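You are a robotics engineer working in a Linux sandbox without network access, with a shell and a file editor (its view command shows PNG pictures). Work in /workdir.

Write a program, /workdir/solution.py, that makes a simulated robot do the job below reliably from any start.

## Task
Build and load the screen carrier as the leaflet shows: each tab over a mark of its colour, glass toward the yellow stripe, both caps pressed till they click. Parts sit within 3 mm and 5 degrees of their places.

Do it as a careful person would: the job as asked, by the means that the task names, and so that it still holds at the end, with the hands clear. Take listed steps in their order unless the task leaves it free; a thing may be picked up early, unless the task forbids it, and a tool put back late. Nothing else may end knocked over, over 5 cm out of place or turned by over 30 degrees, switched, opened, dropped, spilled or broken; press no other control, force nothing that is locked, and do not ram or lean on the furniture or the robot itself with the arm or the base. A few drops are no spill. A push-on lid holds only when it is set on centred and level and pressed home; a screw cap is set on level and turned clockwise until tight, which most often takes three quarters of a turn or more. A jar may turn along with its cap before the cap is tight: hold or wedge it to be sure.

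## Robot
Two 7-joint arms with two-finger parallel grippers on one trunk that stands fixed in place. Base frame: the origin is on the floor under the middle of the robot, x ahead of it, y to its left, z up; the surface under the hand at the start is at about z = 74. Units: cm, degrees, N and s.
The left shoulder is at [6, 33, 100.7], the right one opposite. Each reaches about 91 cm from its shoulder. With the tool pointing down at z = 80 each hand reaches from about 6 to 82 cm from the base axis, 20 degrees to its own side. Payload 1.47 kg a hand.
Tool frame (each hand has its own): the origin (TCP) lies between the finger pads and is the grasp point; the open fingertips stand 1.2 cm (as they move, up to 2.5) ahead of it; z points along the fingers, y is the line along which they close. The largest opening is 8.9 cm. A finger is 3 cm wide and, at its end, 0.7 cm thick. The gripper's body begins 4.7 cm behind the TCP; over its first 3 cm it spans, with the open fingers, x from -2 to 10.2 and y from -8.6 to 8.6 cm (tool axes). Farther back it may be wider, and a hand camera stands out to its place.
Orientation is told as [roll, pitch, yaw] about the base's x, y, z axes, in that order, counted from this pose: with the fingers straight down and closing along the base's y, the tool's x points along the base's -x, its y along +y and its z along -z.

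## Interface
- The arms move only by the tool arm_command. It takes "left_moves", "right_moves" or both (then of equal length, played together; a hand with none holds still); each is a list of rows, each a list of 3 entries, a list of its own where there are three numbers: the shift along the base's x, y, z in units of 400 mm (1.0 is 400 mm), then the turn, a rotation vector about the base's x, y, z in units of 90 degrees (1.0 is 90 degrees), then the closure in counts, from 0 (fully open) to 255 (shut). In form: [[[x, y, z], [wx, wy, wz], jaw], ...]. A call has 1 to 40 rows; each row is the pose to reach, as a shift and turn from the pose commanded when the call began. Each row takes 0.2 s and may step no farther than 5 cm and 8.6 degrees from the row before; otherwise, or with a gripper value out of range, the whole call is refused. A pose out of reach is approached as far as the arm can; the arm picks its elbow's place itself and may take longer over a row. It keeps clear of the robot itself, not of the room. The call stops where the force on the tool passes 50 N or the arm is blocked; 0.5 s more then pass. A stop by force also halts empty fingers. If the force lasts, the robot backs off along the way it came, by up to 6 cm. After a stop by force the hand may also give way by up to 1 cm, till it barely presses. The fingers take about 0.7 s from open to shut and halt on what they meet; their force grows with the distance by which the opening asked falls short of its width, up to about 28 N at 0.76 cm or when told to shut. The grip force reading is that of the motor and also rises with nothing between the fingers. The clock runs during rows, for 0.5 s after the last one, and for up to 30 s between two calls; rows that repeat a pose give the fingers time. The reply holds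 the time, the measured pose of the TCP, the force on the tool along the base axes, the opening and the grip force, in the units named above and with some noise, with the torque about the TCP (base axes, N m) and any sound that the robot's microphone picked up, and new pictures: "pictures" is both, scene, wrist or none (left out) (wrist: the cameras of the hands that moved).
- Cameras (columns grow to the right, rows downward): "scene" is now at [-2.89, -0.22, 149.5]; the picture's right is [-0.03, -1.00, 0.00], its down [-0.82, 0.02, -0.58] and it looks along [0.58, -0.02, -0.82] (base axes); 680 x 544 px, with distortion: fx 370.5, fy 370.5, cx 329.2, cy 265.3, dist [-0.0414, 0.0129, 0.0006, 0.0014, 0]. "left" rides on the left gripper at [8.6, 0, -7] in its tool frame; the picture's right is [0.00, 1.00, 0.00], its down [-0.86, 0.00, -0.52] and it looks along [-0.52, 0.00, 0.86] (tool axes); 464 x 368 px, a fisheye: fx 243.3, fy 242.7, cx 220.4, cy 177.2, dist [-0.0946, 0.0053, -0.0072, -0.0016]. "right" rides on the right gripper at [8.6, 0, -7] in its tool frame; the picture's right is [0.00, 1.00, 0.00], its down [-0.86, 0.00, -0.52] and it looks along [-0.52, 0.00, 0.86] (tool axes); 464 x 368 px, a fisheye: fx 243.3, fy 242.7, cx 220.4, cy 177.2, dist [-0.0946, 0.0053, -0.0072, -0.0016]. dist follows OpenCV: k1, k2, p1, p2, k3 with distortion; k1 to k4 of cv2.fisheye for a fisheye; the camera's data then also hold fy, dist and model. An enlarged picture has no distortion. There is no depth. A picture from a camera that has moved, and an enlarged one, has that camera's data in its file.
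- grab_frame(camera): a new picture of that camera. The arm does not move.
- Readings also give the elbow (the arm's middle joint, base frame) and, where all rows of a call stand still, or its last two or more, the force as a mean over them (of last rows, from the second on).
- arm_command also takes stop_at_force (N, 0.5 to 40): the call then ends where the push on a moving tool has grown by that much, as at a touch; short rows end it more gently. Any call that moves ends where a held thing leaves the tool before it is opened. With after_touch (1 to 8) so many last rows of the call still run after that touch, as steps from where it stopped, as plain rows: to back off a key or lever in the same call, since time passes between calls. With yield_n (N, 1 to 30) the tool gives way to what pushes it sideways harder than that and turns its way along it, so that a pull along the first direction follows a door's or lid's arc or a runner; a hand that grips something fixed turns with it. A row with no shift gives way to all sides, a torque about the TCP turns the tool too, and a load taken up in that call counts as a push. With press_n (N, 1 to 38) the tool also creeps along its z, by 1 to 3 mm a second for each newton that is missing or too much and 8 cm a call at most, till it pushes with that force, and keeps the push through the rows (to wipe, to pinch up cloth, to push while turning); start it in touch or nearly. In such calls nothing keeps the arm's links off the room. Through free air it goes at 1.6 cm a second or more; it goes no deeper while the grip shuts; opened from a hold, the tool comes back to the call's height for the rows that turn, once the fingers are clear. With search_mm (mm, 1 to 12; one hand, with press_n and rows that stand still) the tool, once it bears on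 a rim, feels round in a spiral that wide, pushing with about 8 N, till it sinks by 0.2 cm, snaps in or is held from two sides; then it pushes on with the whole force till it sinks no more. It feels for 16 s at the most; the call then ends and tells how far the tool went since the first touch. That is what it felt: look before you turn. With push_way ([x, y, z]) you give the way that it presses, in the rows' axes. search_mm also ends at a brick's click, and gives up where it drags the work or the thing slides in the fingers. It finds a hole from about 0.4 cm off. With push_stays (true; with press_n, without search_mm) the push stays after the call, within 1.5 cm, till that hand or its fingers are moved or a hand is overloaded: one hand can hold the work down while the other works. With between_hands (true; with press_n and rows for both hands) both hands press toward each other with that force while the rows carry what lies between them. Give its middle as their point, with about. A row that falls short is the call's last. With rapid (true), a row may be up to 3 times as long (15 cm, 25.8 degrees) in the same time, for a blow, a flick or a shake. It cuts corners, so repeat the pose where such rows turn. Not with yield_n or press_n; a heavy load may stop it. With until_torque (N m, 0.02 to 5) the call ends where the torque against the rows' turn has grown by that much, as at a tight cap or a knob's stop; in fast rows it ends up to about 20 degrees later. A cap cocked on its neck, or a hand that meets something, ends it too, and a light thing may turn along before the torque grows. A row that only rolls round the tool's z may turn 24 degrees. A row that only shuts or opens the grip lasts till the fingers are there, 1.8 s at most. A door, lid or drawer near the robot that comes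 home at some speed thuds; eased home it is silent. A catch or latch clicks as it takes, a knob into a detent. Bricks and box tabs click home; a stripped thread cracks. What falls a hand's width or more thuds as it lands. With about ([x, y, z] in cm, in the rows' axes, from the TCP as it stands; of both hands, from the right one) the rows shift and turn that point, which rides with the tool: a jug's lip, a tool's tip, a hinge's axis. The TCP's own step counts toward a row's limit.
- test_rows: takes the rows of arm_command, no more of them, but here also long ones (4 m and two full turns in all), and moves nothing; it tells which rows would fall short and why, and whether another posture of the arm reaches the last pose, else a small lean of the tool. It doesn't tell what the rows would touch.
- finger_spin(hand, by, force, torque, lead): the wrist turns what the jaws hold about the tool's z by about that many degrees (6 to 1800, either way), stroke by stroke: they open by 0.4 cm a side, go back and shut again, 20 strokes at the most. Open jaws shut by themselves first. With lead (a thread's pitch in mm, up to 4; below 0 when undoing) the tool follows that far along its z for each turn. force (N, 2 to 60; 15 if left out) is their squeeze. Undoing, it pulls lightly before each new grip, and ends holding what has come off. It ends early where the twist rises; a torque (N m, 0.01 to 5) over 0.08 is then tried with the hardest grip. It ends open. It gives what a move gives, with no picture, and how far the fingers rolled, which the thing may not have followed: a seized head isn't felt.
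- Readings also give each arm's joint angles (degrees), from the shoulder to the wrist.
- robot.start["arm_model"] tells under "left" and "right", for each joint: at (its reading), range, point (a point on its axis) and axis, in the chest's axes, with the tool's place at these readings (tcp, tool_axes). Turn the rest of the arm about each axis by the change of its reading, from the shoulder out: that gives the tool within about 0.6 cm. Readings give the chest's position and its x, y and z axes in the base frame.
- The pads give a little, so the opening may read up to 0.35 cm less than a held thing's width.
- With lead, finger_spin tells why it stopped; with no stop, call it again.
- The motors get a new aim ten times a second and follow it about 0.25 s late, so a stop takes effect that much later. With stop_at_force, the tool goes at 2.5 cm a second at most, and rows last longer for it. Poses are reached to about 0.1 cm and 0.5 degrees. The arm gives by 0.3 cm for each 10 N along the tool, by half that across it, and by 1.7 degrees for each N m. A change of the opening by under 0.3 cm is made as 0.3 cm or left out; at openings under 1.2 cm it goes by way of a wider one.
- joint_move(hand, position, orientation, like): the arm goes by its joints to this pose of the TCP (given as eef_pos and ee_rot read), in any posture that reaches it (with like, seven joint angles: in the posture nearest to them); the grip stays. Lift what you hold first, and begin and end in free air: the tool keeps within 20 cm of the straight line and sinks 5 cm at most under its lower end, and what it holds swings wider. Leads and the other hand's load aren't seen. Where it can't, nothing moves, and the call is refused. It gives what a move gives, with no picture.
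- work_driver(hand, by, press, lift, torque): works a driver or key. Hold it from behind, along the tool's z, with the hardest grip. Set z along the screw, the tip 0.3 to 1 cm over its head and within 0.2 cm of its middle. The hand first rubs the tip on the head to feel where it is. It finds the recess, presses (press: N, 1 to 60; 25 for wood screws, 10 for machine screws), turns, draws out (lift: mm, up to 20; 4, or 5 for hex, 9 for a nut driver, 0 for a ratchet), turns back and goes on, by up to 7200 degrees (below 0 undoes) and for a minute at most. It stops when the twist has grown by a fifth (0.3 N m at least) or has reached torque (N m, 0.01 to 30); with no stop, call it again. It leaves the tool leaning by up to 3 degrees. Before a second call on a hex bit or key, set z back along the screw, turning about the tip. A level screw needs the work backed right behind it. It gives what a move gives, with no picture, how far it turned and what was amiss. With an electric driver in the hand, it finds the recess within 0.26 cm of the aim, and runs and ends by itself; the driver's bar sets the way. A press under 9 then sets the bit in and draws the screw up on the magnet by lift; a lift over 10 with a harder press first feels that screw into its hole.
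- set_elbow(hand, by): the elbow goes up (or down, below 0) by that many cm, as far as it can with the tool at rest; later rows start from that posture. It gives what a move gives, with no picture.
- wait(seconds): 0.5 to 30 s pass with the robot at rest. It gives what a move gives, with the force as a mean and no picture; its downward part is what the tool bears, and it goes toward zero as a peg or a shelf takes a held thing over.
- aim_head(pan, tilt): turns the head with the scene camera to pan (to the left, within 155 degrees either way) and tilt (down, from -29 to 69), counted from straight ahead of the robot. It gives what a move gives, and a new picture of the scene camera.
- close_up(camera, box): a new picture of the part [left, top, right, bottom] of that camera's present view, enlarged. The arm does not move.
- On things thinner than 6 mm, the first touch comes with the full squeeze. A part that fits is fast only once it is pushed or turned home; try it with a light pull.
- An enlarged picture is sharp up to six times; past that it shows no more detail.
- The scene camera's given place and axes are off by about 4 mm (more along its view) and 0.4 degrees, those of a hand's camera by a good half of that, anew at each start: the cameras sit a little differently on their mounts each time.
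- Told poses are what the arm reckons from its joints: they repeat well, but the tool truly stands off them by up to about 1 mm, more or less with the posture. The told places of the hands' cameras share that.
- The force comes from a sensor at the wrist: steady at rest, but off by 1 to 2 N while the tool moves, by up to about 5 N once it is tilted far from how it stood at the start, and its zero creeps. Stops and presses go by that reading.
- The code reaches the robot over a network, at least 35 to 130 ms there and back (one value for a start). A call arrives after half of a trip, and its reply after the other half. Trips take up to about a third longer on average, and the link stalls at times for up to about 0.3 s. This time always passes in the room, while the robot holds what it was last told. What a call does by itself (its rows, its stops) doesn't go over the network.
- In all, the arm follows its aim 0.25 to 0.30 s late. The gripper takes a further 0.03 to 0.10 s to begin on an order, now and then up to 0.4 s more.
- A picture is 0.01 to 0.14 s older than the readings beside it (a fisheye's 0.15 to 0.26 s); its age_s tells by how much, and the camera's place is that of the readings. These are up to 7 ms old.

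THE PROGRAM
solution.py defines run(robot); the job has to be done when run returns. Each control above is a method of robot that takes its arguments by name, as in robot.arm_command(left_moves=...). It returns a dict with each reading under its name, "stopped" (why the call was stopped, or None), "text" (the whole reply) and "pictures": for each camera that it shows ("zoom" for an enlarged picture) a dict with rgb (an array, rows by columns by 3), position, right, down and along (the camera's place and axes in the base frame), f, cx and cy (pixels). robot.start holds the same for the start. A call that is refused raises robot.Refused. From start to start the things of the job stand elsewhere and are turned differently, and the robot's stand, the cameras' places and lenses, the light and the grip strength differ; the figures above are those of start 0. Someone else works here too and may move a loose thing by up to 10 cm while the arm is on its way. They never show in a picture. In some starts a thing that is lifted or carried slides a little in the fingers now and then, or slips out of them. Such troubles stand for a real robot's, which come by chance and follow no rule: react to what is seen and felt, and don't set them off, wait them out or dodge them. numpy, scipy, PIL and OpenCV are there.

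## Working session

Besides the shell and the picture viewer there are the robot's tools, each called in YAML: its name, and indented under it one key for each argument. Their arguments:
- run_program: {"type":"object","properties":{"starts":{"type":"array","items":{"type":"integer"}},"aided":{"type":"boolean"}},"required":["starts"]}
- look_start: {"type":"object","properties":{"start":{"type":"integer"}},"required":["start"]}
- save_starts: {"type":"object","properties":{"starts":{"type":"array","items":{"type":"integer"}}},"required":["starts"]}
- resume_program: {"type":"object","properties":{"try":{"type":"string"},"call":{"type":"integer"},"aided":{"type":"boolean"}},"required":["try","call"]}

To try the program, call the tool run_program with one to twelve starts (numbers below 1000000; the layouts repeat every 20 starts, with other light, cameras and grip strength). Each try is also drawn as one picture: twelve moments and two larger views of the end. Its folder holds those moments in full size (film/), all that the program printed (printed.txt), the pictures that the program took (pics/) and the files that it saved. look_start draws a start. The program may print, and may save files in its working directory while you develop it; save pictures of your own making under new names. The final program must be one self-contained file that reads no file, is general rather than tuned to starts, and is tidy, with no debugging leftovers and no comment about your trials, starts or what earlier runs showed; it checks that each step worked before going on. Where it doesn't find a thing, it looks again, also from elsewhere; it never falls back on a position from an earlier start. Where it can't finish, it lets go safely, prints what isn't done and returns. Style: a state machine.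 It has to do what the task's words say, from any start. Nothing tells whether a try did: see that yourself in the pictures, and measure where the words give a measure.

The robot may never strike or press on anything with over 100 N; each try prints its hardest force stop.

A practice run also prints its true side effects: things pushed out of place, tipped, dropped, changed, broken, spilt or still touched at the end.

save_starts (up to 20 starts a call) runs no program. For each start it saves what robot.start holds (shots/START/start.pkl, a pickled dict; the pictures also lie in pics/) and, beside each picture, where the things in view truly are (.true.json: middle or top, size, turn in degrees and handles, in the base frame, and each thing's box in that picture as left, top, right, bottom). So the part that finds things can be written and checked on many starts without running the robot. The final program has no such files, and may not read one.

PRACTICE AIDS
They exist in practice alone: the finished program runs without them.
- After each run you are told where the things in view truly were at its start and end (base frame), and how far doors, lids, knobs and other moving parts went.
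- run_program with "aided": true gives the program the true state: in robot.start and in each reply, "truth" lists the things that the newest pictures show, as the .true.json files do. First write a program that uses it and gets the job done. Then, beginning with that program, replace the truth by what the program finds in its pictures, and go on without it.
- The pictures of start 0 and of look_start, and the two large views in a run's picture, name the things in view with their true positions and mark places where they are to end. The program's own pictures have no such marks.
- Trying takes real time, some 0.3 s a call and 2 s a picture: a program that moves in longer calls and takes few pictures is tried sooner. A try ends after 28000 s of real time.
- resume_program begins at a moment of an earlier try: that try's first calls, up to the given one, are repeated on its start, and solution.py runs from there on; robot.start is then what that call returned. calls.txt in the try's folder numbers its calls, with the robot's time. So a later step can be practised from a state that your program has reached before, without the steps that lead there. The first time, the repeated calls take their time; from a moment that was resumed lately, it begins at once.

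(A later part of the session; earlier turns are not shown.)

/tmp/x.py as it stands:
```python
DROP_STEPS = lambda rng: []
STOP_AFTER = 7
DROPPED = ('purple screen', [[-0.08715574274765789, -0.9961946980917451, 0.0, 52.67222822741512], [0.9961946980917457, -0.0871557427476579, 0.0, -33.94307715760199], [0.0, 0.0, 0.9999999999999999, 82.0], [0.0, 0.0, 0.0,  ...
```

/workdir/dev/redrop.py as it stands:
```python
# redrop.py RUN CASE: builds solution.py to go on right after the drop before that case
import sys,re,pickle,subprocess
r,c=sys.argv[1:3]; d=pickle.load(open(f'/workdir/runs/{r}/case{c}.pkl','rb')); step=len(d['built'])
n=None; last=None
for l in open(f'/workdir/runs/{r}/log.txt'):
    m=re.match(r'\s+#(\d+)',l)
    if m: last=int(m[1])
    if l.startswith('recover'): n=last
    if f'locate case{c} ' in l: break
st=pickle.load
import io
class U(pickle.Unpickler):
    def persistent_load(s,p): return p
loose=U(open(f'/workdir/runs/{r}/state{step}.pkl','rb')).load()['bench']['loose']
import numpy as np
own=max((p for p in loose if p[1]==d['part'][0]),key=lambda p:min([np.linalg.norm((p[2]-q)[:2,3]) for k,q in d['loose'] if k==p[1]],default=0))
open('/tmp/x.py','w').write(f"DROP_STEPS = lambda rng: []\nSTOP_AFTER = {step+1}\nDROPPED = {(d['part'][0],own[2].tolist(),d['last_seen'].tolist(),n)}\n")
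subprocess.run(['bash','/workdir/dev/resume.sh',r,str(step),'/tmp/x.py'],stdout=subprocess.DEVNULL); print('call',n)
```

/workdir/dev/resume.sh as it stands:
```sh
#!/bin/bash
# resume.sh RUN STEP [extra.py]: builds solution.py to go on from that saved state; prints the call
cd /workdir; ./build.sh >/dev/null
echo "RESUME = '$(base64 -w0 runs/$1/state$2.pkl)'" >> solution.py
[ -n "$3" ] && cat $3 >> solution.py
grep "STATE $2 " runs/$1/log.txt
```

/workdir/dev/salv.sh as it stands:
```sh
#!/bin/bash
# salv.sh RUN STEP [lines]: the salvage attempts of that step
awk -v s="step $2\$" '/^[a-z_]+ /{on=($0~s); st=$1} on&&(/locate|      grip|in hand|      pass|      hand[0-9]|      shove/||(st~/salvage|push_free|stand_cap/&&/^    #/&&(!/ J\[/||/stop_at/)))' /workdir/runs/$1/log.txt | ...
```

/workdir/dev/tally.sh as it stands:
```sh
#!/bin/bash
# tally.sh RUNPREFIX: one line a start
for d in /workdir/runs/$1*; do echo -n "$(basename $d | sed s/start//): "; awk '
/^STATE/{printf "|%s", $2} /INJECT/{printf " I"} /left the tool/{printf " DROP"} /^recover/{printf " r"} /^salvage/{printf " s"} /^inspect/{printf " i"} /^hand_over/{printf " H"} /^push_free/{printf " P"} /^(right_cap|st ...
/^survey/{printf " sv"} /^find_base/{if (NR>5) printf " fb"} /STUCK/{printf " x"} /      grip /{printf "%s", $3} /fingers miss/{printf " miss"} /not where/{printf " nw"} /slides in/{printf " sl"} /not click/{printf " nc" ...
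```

```bash
cd /workdir && export OMP_NUM_THREADS=1 OPENBLAS_NUM_THREADS=1 && bash dev/tally.sh 036; grep -A1 "MISS" runs/036_start66/log.txt | cut -c1-80; python dev/redrop.py 031_start64 2
```

```text
036_66:  r sc49.7 P r sc29.5 P r sc12.9 i H i|7
call 167
```

```bash
cd /workdir && export OMP_NUM_THREADS=1 OPENBLAS_NUM_THREADS=1 && ls runs | tail -3 && python dev/redrop.py 031_start64 2 && tail -4 solution.py | cut -c1-80
```

```text
034_start60
035_start66
036_start66
call 167
RESUME = 'gASVgRUAAAAAAAB9lCiMAW6US46MBWJlbmNolH2UKIwEdG9kb5RdlCiMBHBhcnSUjA1wdX
DROP_STEPS = lambda rng: []
STOP_AFTER = 7
DROPPED = ('purple screen', [[-0.08715574274765789, -0.9961946980917451, 0.0, 52
```

resume_program:
  try: "031_start64"
  call: 167
  aided: true

```text
start 64: the program ran to its end; ended at 986 s after 162 calls; force stops 0; side effects: none; picture: runs/037_start64/film.png
truly, at the start (base frame, cm): carrier base middle [56.5, -5.2, 74.8], turned -75.0 degrees; ribbed side panel middle [62.9, 25.6, 77.8], turned -93.0 degrees; notched cross rail middle [62.6, 18.3, 77.3], turned -3.0 degrees; ribbed side panel middle [62.7, 21.8, 77.8], turned -93.0 degrees; notched cross rail middle [62.4, 14.5, 77.3], turned -3.0 degrees; keeper bar middle [60.9, 41.3, 74.5], turned -97.0 degrees; green-tabbed screen middle [64.0, -32.8, 78.9], turned -85.0 degrees; green-tabbed screen middle [55.4, -33.6, 78.9], turned -85.0 degrees; green-tabbed screen middle [69.8, -32.3, 78.9], turned 95.0 degrees; purple-tabbed screen middle [52.5, -33.8, 79.0], turned -85.0 degrees; purple-tabbed screen middle [61.2, -33.1, 79.0], turned 95.0 degrees; red-tabbed screen middle [58.3, -33.3, 79.1], turned -85.0 degrees; red-tabbed screen middle [66.9, -32.5, 79.1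], turned -85.0 degrees; locking cap middle [40.6, -45.7, 74.8], turned 116.0 degrees; locking cap middle [39.8, -26.5, 74.8], turned 18.0 degrees; slotted panel holder middle [62.7, 20.2, 74.7], turned -93.0 degrees
truly, at the end (base frame, cm): carrier base middle [56.5, -5.0, 74.8], turned -74.0 degrees; ribbed side panel middle [54.2, 3.0, 77.9], turned -74.0 degrees; notched cross rail middle [47.5, -7.6, 82.6], turned -74.0 degrees; ribbed side panel middle [58.7, -13.1, 77.9], turned 106.0 degrees; notched cross rail middle [65.5, -2.5, 82.6], turned 106.0 degrees; keeper bar middle [60.9, 41.3, 74.5], turned -97.0 degrees; green-tabbed screen middle [64.0, -32.9, 78.9], turned -84.0 degrees; green-tabbed screen middle [55.3, -33.7, 78.9], turned -84.0 degrees; green-tabbed screen middle [69.8, -32.3, 78.9], turned 96.0 degrees; purple-tabbed screen middle [58.5, -20.3, 74.1], turned -166.0 degrees; purple-tabbed screen middle [61.1, -33.4, 79.0], turned 96.0 degrees; red-tabbed screen middle [61.0, -3.6, 80.1], turned -74.0 degrees; red-tabbed screen middle [63.3, -3.0, 80.1], turned -74.0 degrees; locking cap middle [40.6, -45.7, 74.8], turned 116.0 degrees; locking cap middle [39.8, -26.5, 74.8], turned 18.0 degrees; slotted screen holder middle [61.1, -33.2, 75.1], turned -84.0 degrees
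again: 6 the purple screen cannot be taken up again
again: 6 the purple screen cannot be taken up again
again: 6 the purple screen cannot be taken up again
again: 6 the purple screen cannot be taken up again
again: 6 the purple screen cannot be taken up again
again: 6 the purple screen cannot be taken up again
again: 6 the purple screen cannot be taken up again
again: 6 the purple screen cannot be taken up again
again: 6 the purple screen cannot be taken up again
again: 6 the purple screen cannot be taken up again
again: 6 the purple screen cannot be taken up again
Stopped because the purple screen cannot be taken up again. Not done: purple screen, purple screen, green screen, green screen, green screen, keeper bar, cap, cap
```

```bash
cd /workdir && export OMP_NUM_THREADS=1 OPENBLAS_NUM_THREADS=1 && bash dev/tally.sh 037; bash dev/salv.sh 037_start64 6 16; grep -A1 "MISS" runs/037_start64/log.txt | cut -c1-80; python dev/redrop.py 031_start62 3
```

```text
037_64:  r sc86.5 P r sc80.7 P r sc129.4 P r sc152.5 P r sc135.2 P r sc141.9 P r sc143.8 P r sc45.1 P r sc132.0 P r sc43.0 P r GIVE UP the purple screen cannot be taken up again
 locate case1 sup 0.80 of 506 at [62.2 -23.0 76.1 13.4 1.3 75.5] truth [-0.17 0.10 -0.15] tilt 77 own 75
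 grip right c86.5 span 0.3 ov 8.1 tip [-7.4 -0.1 -3.7] dir [0.9 -0.4 -0.3] at [52.20 -22.30 76.49] [0.8 0.4 -0.5]
 shove right c12.5 [71.8 -17.7 77.8 -76.6 15.0 0.0] [-9 -2 0]
 #181 r n12 [71.75 -17.62 77.31] [-0.3 14.9 -76.6] F [0.6 0.6 0.0] o 0.0 saf3.5 
 #182 r n34 [62.06 -19.96 77.35] [-0.2 14.9 -76.7] F [0.5 0.4 -0.4] o 0.0 saf2.0 
 #183 r n9 [62.03 -19.97 80.40] [-0.2 15.0 -76.7] F [0.5 0.2 0.0] o 0.0 saf9.0 
 locate case2 sup 0.84 of 295 at [61.1 -22.9 74.2 12.6 0.4 95.7] truth [-0.16 -0.36 -0.15] tilt 90 own 96
 grip right c80.7 span 7.4 ov 5.0 tip [6.9 -0.5 -3.7] dir [0.3 -1.0 -0.0] at [66.50 -18.13 76.39] [0.2 0.1 -1.0]
 shove right c33.8 [70.9 -18.2 77.1 102.6 15.0 0.0] [-9 -2 0]
 #196 r n1 [71.03 -18.14 81.13] [-0.2 15.0 102.5] F [0.4 0.2 -0.2] o 0.0 
 #197 r n12 [71.02 -18.12 76.78] [-0.2 14.9 102.5] F [0.7 0.2 1.2] o 0.0 saf3.5 
 #198 r n34 [70.89 -18.12 76.79] [0.0 14.9 102.5] F [-0.2 -0.3 0.4] o 0.0 saf2.0 row 3 : STOP
 #199 r n9 [70.92 -18.19 79.66] [-0.1 15.0 102.5] F [0.7 0.1 -0.3] o 0.0 saf9.0 
 locate case3 sup 0.87 of 405 at [61.1 -22.9 74.1 12.8 -1.1 87.8] truth [-0.15 0.12 -0.19] tilt 90 own 88
 grip right c129.4 span 7.4 ov 11.2 tip [6.9 -0.5 -3.7] dir [0.3 -1.0 -0.0] at [66.39 -17.95 76.00] [0.3 0.1 -1.0]
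 shove right c29.0 [70.1 -18.3 76.9 102.8 15.0 0.0] [-9 -2 0]
call 221
```

```bash
cd /workdir && wc -l src/*.py dev/tail.py && ls runs | tail -15 && cat dev/tail.py
```

```text
   133 src/a_geometry.py
   327 src/b_vision.py
   120 src/b_volume.py
   272 src/c_parts.py
   259 src/d_arm.py
   201 src/e_plan.py
   229 src/e_rescue.py
   212 src/f_bench.py
   176 src/f_fallen.py
   483 src/g_job.py
   224 dev/tail.py
  2636 total
030_start51
031_start60
031_start61
031_start62
031_start63
031_start64
031_start65
031_start66
031_start67
032_start40
033_start40
034_start60
035_start66
036_start66
037_start64

STATES_DEV = "find_base calibrate survey choose find_part find_screen grasp align insert secure release check finish slide_base slide_holder arrange recover drag_holder press_top inspect salvage hand_over stand_cap push_free".split()

# ======================= development logging
import sys as _sys, time as _time, os as _os, pickle as _pickle
_LOG = open("log.txt", "w")
_S = {"n": 0, "pic": 0, "job": None, "truth": None, "k": 0}
def L(*a):
    _LOG.write(" ".join(str(x) for x in a) + "\n"); _LOG.flush()
def F(v, n=2):
    return "[" + " ".join(f"{x:.{n}f}" for x in np.ravel(v)) + "]"
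_call = Link.call
def call(self, control, **a):
    try: r = _call(self, control, **a)
    except self.robot.Refused as e:
        L("    REFUSED", control, str(e)[:300]); raise
    _S["n"] += 1
    if r.get("pictures"): _S["pic"] = _S["n"]
    hand = next((h for h in SHOULDERS if f"{h}_moves" in a), None)
    if hand:
        g = lambda k: r[f"{hand}_{k}"]
        extra = {k: v for k, v in a.items() if not k.endswith("_moves")}
        snd = [l for l in r["text"].split("\n") if any(w in l.lower() for w in ("sound", "click", "thud", "heard", "micro", "search", "felt", "touch", "sank"))]
        L(f"    #{_S['n']} t{r['time']:.0f} {hand[0]} n{len(a[hand+'_moves'])}", F(g("eef_pos")), F(g("ee_rot"), 1), "F", F(g("wrist_force"), 1), "M", F(g("moment")), "o", g("opening"), ("J" + F(g("joint angles"), 0)) if len(a[hand+'_moves']) > 9 or "out of reach" in r["text"] else "", "OOR" * ("out of reach" in r["text"]), extra or "", (r["stopped"] or "").replace("stopped in ","").replace("the force on the tool","force")[:70], snd or "")
    elif control not in ("grab_frame", "close_up"):
        L(f"    #{_S['n']} {control}", a, r.get("stopped") or "", *([f"t{r['time']:.0f}", F(r[a['hand']+'_eef_pos']), "J" + F(r[a['hand']+'_joint angles'], 0)] if "hand" in a else []))
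    if r.get("pictures") and r.get("truth"):
        _S["truth"] = r["truth"]; _S.setdefault("all", {})[_S["n"]] = r["truth"]
        j = _S["job"]
        if j is not None and j.load:
            k = j.seat.kind; p = j.arm.pose @ j.load.pose
            t = truth_near(k, p)
            if t: L("      held truth: rel", F(t[0]), "yaw", f"{t[1]:.1f}", "tilt", t[2], f"own {np.degrees(np.arccos(np.clip(p[2,2],-1,1))):.0f}")
    return r
Link.call = call
_NAMES = {"base": ("carrier base", 90, -0.8), "side panel": ("ribbed", 270, 3.3), "cross rail": ("notched", 0, 0.7), "keeper bar": ("keeper", 90, 0.5), "cap": ("cap", 0, 0.85), "screen holder": ("screen holder", 0, -1.1)}
for _c, _h in TAB_HEIGHTS.items(): _NAMES[f"{_c} screen"] = (_c, 180, (7.4 - _h) / 2)
def truth_near(kind, pose):
    name, dyaw, dz = _NAMES[kind.name]
    c = carry(pose, (0, 0, -dz))
    T = [t for t in _S["truth"] or [] if name in t["name"]]
    if not T: return None
    t = min(T, key=lambda t: np.linalg.norm(t["centre"] - c))
    return pose[:3, :3].T @ (t["centre"] - c), (t["yaw"] + dyaw - heading(pose) + 90) % 180 - 90, t["tilt"]
_KINDS = [BASE, HOLDER, PANEL, RAIL, BAR, CAP, *SCREENS.values()]
_fit = fit
def fit(pictures, edges, guess, freedom, reach=0.4, **kw):
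    picture = pictures[0]
    r = _fit(pictures, edges, guess, freedom, reach, **kw)
    if _S.get("quiet"): return r
    kind = next((k for k in _KINDS if k.edges is edges or k.__dict__.get('contour') is edges), None)
    t = kind and truth_near(kind, r.pose)
    _S["k"] += 1
    L(f"      fit{_S['k']} pic{_S['pic']} {kind.name if kind else 'group'} sup {r.support:.2f} of {r.visible} moved", F(unframe(inverse(guess) @ r.pose)), "at", F(unframe(r.pose)[:4]), f"truth {F(t[0])} {t[1]:.1f} tilt {t[2]}" if t else "")
    _pickle.dump(dict(pic=_S["pic"], cam=picture.pose, focal=picture.focal, centre=picture.centre, fisheye=picture.fisheye, blockers=list(picture.blockers), edges=edges, guess=guess, pose=r.pose, freedom=freedom, reach=reach, shape=picture.rgb.shape), _FITS); _FITS.flush()
    return r
_FITS = open("fits.pkl", "wb")
_see_load = see_load
def see_load(picture, kind, tool, held):
    _S["quiet"] = True; r = _see_load(picture, kind, tool, held); _S["quiet"] = False
    t = truth_near(kind, tool @ r)
    L("      load moved", F(unframe(inverse(held) @ r)), f"truth {F(t[0])} {t[1]:.1f} tilt {t[2]}" if t else "")
    return r
_see_panel = Bench.see_panel
def see_panel(self, picture, seat):
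    _S["quiet"] = True; r = _see_panel(self, picture, seat); _S["quiet"] = False
    t = truth_near(PANEL, r.pose)
    L(f"      panel sup {r.support:.2f} of {r.visible} off", F(unframe(inverse(self.base @ seat.pose) @ r.pose)[:2]), f"truth {F(t[0])} tilt {t[2]}" if t else "")
    return r
Bench.see_panel = see_panel
_search = search
def search(picture, patches, centre, *a, **kw):
    t0 = _time.process_time()
    r = _search(picture, patches, centre, *a, **kw)
    kind = next((k for k in _KINDS if k.patches is patches), None)
    L(f"      search pic{_S['pic']} {kind.name if kind else 'group'} {_time.process_time()-t0:.1f}s", *[f"{s:.2f}{F(unframe(p)[[0,1,3]],1)}" for s, p in r])
    return r
def _wrap_state(name):
    f = getattr(Job, name)
    def g(self):
        _S["job"] = self
        L(name, self.bench.todo[0].kind.name if self.bench.todo else "", f"step {len(self.bench.built)}")
        r = f(self)
        if name == "choose" and self.plan is not None: L("      plan", self.plan.hand, f"{self.plan.cost:.1f}", F(unframe(self.plan.grip @ DOWN), 1), F(unframe(self.plan.seat_grip @ DOWN), 1))
        if name == "calibrate": L("      cameras", *[F(unframe(a.camera_correction)) for a in self.arms.values()], F(unframe(self.bench.base)))
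        if name == 'arrange': L('      slide', F(self.slide), 'drag', F(self.drag))
        if name == "inspect" and self.load:
            t = truth_near(self.load.kind, self.arm.pose @ self.load.pose); L("      in hand", F(unframe(inverse(self.load.pose) @ DOWN), 1), "truth", t and F(t[0]), t and f"{t[1]:.1f}", "->", r.__name__)
        if name == "insert": L("      short", "ok" if r.__name__ == "release" else "STUCK")
        return r
    g.__name__ = name; setattr(Job, name, g)
import inspect as _inspect
for _n in STATES_DEV:
    if hasattr(Job, _n): _wrap_state(_n)
_again = Job.again
def again(self, state, reason, *a, **k):
    L("!! AGAIN", reason); print("again:", len(self.bench.built), reason)
    return _again(self, state, reason, *a, **k)
Job.again = again



def _quiet(f):
    def g(*a, **k):
        q = _S.get("quiet"); _S["quiet"] = True
        try: return f(*a, **k)
        finally: _S["quiet"] = q
    return g
_locate = _quiet(locate)
def locate(pictures, kind, expected, things, *a):
    r = _locate(pictures, kind, expected, things, *a)
    _S["case"] = _S.get("case", 0) + 1
    j = _S["job"]; b = j.bench; P = lambda parts: [(p.kind.name, p.pose) for p in parts]
    _pickle.dump(dict(pictures=[_plain(p) for p in pictures], head=None, base=b.base, holder=b.holder, rack=b.rack, leaflet=b.leaflet, built=P(b.built), todo=P(b.todo),
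                      loose=P([p for p in b.loose if p is not j.part]), part=P([j.part])[0], seat=P([j.seat])[0], last_seen=expected[0], found=r and r.pose,
                      truth={k: v for k, v in _S["all"].items() if k > _S["n"] - 40}), open(f"case{_S['case']}.pkl", "wb"))
    t = r and truth_near(kind, r.pose)
    L(f"      locate case{_S['case']}", r and f"sup {r.support:.2f} of {r.visible} at {F(unframe(r.pose), 1)}", t and f"truth {F(t[0])} tilt {t[2]} own {np.degrees(np.arccos(np.clip(r.pose[2,2],-1,1))):.0f}")
    return r
_see_in_hand = _quiet(see_in_hand)
def see_in_hand(picture, load, tool, span, things):
    r = _see_in_hand(picture, load, tool, span, things)
    _S["hand"] = _S.get("hand", 0) + 1
    _pickle.dump(dict(picture=_plain(picture), kind=load.kind.name, held=load.pose, tool=tool, span=span, things=[(p.kind.name, p.pose) for p in things], found=[s.pose for s in r], truth=_S["truth"]), open(f"hand{_S['hand']}.pkl", "wb"))
    t = truth_near(load.kind, tool @ r[0].pose)
    L(f"      hand{_S['hand']}", *[f"{s.support:.2f}/{s.visible}" for s in r], "moved", F(unframe(inverse(load.pose) @ r[0].pose), 1), t and f"truth {F(t[0])} {t[1]:.1f}")
    return r
_plan_salvage, _plan_handover = plan_salvage, plan_handover
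def plan_salvage(goal, pose, *a):
    h, g = _plan_salvage(goal, pose, *a)
    if pose is not _S["job"].part.pose: return h, g
    L("      grip", h, f"c{g.costs:.1f} span {g.spans} ov {overlap(g.sweep(pose, (0, 2, 5)), a[0]):.1f} tip", F((g.tools @ (0, 0, 2.5, 1))[:3], 1), "dir", F(g.tools[:3, 2], 1), "at", F((pose @ g.tools)[:3, 3]), F((pose @ g.tools)[:3, 2], 1))
    return h, g
def plan_handover(goal, hand, load, span):
    g, X = _plan_handover(goal, hand, load, span)
    L("      pass", f"c{g.costs:.1f} tip", F((g.tools @ (0, 0, 2.5, 1))[:3], 1), "dir", F(g.tools[:3, 2], 1), "A", F((X @ inverse(load.pose))[:3, 2], 1), "B", F((X @ g.tools)[:3, 3]), F((X @ g.tools)[:3, 2], 1))
    return g, X
_plan_push = plan_push
def plan_push(*a):
    s = _plan_push(*a)
    if s: L("      shove", s.hand, f"c{s.cost:.1f}", F(unframe(s.tool @ DOWN), 1), F(s.shift, 0))
    return s
_take = Job.take
def take(arm, tool, grip):
    r = _take(arm, tool, grip); j = _S["job"]
    if not r:
        L("      MISS")
        if j.load: j.head_view(tool[:3, 3] + np.array([(0, -14, -8), (0, 14, 18)]))
    return r
Job.take = staticmethod(take)
_ways_out = ways_out
def ways_out(*a):
    w = _ways_out(*a); L("      shove ways", *[F(x[0], 0) for x in w[:12:3]]); return w
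def _plain(p): return dict(rgb=p.rgb.astype(np.uint8), focal=p.focal, centre=p.centre, fisheye=p.fisheye, pose=p.pose, blockers=list(p.blockers))
_give_up = Job.give_up
def give_up(self, trouble):
    L("GIVE UP", trouble)
    return _give_up(self, trouble)
Job.give_up = give_up

# ---- injected drops
DROP_STEPS = lambda rng: sorted(rng.choice(range(4, 11), 3, replace=False))
STOP_AFTER = 11
SEED = 0
TUMBLE = []
_travel, _init, _choose = Arm.travel, Job.__init__, Job.choose
def init(self, robot):
    _init(self, robot)
    _S["rng"] = np.random.default_rng(int(abs(sum(robot.start["left_eef_pos"]) * 1000 + sum(robot.start["right_eef_pos"]) * 37)) + sum(int(p["rgb"][::9, ::9].sum()) for p in robot.start["pictures"].values()) + SEED)
    _S["drops"] = list(DROP_STEPS(_S["rng"])); L("drops", _S["drops"])
Job.__init__ = init
Job.choose = lambda self: None if len(self.bench.built) >= STOP_AFTER else _choose(self)
def travel(self, tool, opening=None, clear=CLEAR_HEIGHT):
    j = _S["job"]
    if self.load and len(j.bench.built) in _S["drops"] and distance(tool, self.pose) > 5:
        _S["drops"].remove(len(j.bench.built))
        poses = self.route(tool, clear)
        if TUMBLE: poses = steps([self.aim, raised(self.aim, 5), raised(self.aim, 8) @ frame(pitch=TUMBLE[0]), raised(self.aim, -1) @ frame(pitch=TUMBLE[0])], 3); TUMBLE.append(TUMBLE.pop(0)); poses += poses[-1:] * 3
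        k = int(_S["rng"].integers(3, max(4, min(len(poses) - 2, 22))))
        if TUMBLE: k = len(poses) - 2
        rows = []
        for i, p in enumerate(poses[:k + 2]):
            turn = Rotation.from_matrix(p[:3, :3] @ self.aim[:3, :3].T).as_rotvec(degrees=True)
            rows.append([((p[:3, 3] - self.aim[:3, 3]) / 40).tolist(), (turn / 90).tolist(), SHUT if i < k else int(255 * (1 - (self.opening + 1.0) / 8.89))])
        L("INJECT drop at row", k, "of", len(poses)); print("inject", len(j.bench.built), k, len(poses))
        self.link.call("arm_command", **{f"{self.hand}_moves": rows})
        self.jaw, self.aim = rows[-1][2], self.pose
        raise Dropped
    return _travel(self, tool, opening, clear)
Arm.travel = travel


# ---- saved states, for resuming
import io as _io, base64 as _b64
_NAMED = {k.name: k for k in _KINDS + [RACK, LEAFLET]}
class _P(_pickle.Pickler):
    def persistent_id(self, o): return ("kind", o.name) if isinstance(o, Kind) else ("part", o.kind.name, o.pose) if isinstance(o, Part) else None
class _U(_pickle.Unpickler):
    def persistent_load(self, p): return _NAMED[p[1]] if p[0] == "kind" else Part(_NAMED[p[1]], p[2])
_choose2 = Job.choose
def choose(self):
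    f = f"state{len(self.bench.built)}.pkl"
    if not _os.path.exists(f):
        _P(open(f, "wb")).dump(dict(n=_S["n"], bench=vars(self.bench), scene=self.scene_correction, drag=self.drag, arms={h: (a.jaw, a.aim, a.camera_correction) for h, a in self.arms.items()}))
        L("STATE", len(self.bench.built), "call", _S["n"])
    return _choose2(self)
Job.choose = choose
RESUME = None
_find_base = Job.find_base
def find_base(self):
    global RESUME
    if not RESUME: return _find_base(self)
    d = _U(_io.BytesIO(_b64.b64decode(RESUME))).load(); RESUME = None
    vars(self.bench).update(d["bench"]); self.scene_correction, self.drag = d["scene"], d["drag"]; _S["n"] = d["n"]; _S["job"] = self
    for h, a in self.arms.items(): a.jaw, a.aim, a.camera_correction = d["arms"][h]
    if not DROPPED: return self.choose
    name, pose, last, _S["n"] = DROPPED
    self.seat = self.bench.todo[0]; self.part = min((p for p in self.bench.loose if p.kind.name == name), key=lambda p: distance(p.pose, np.array(pose)))
    self.part.pose = np.array(last)
    for a in self.arms.values(): a.aim = a.pose; a.set_jaw(a.opening)
    self.arm = self.arms["right"]
    return self.recover
DROPPED = None
Job.find_base = find_base
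```

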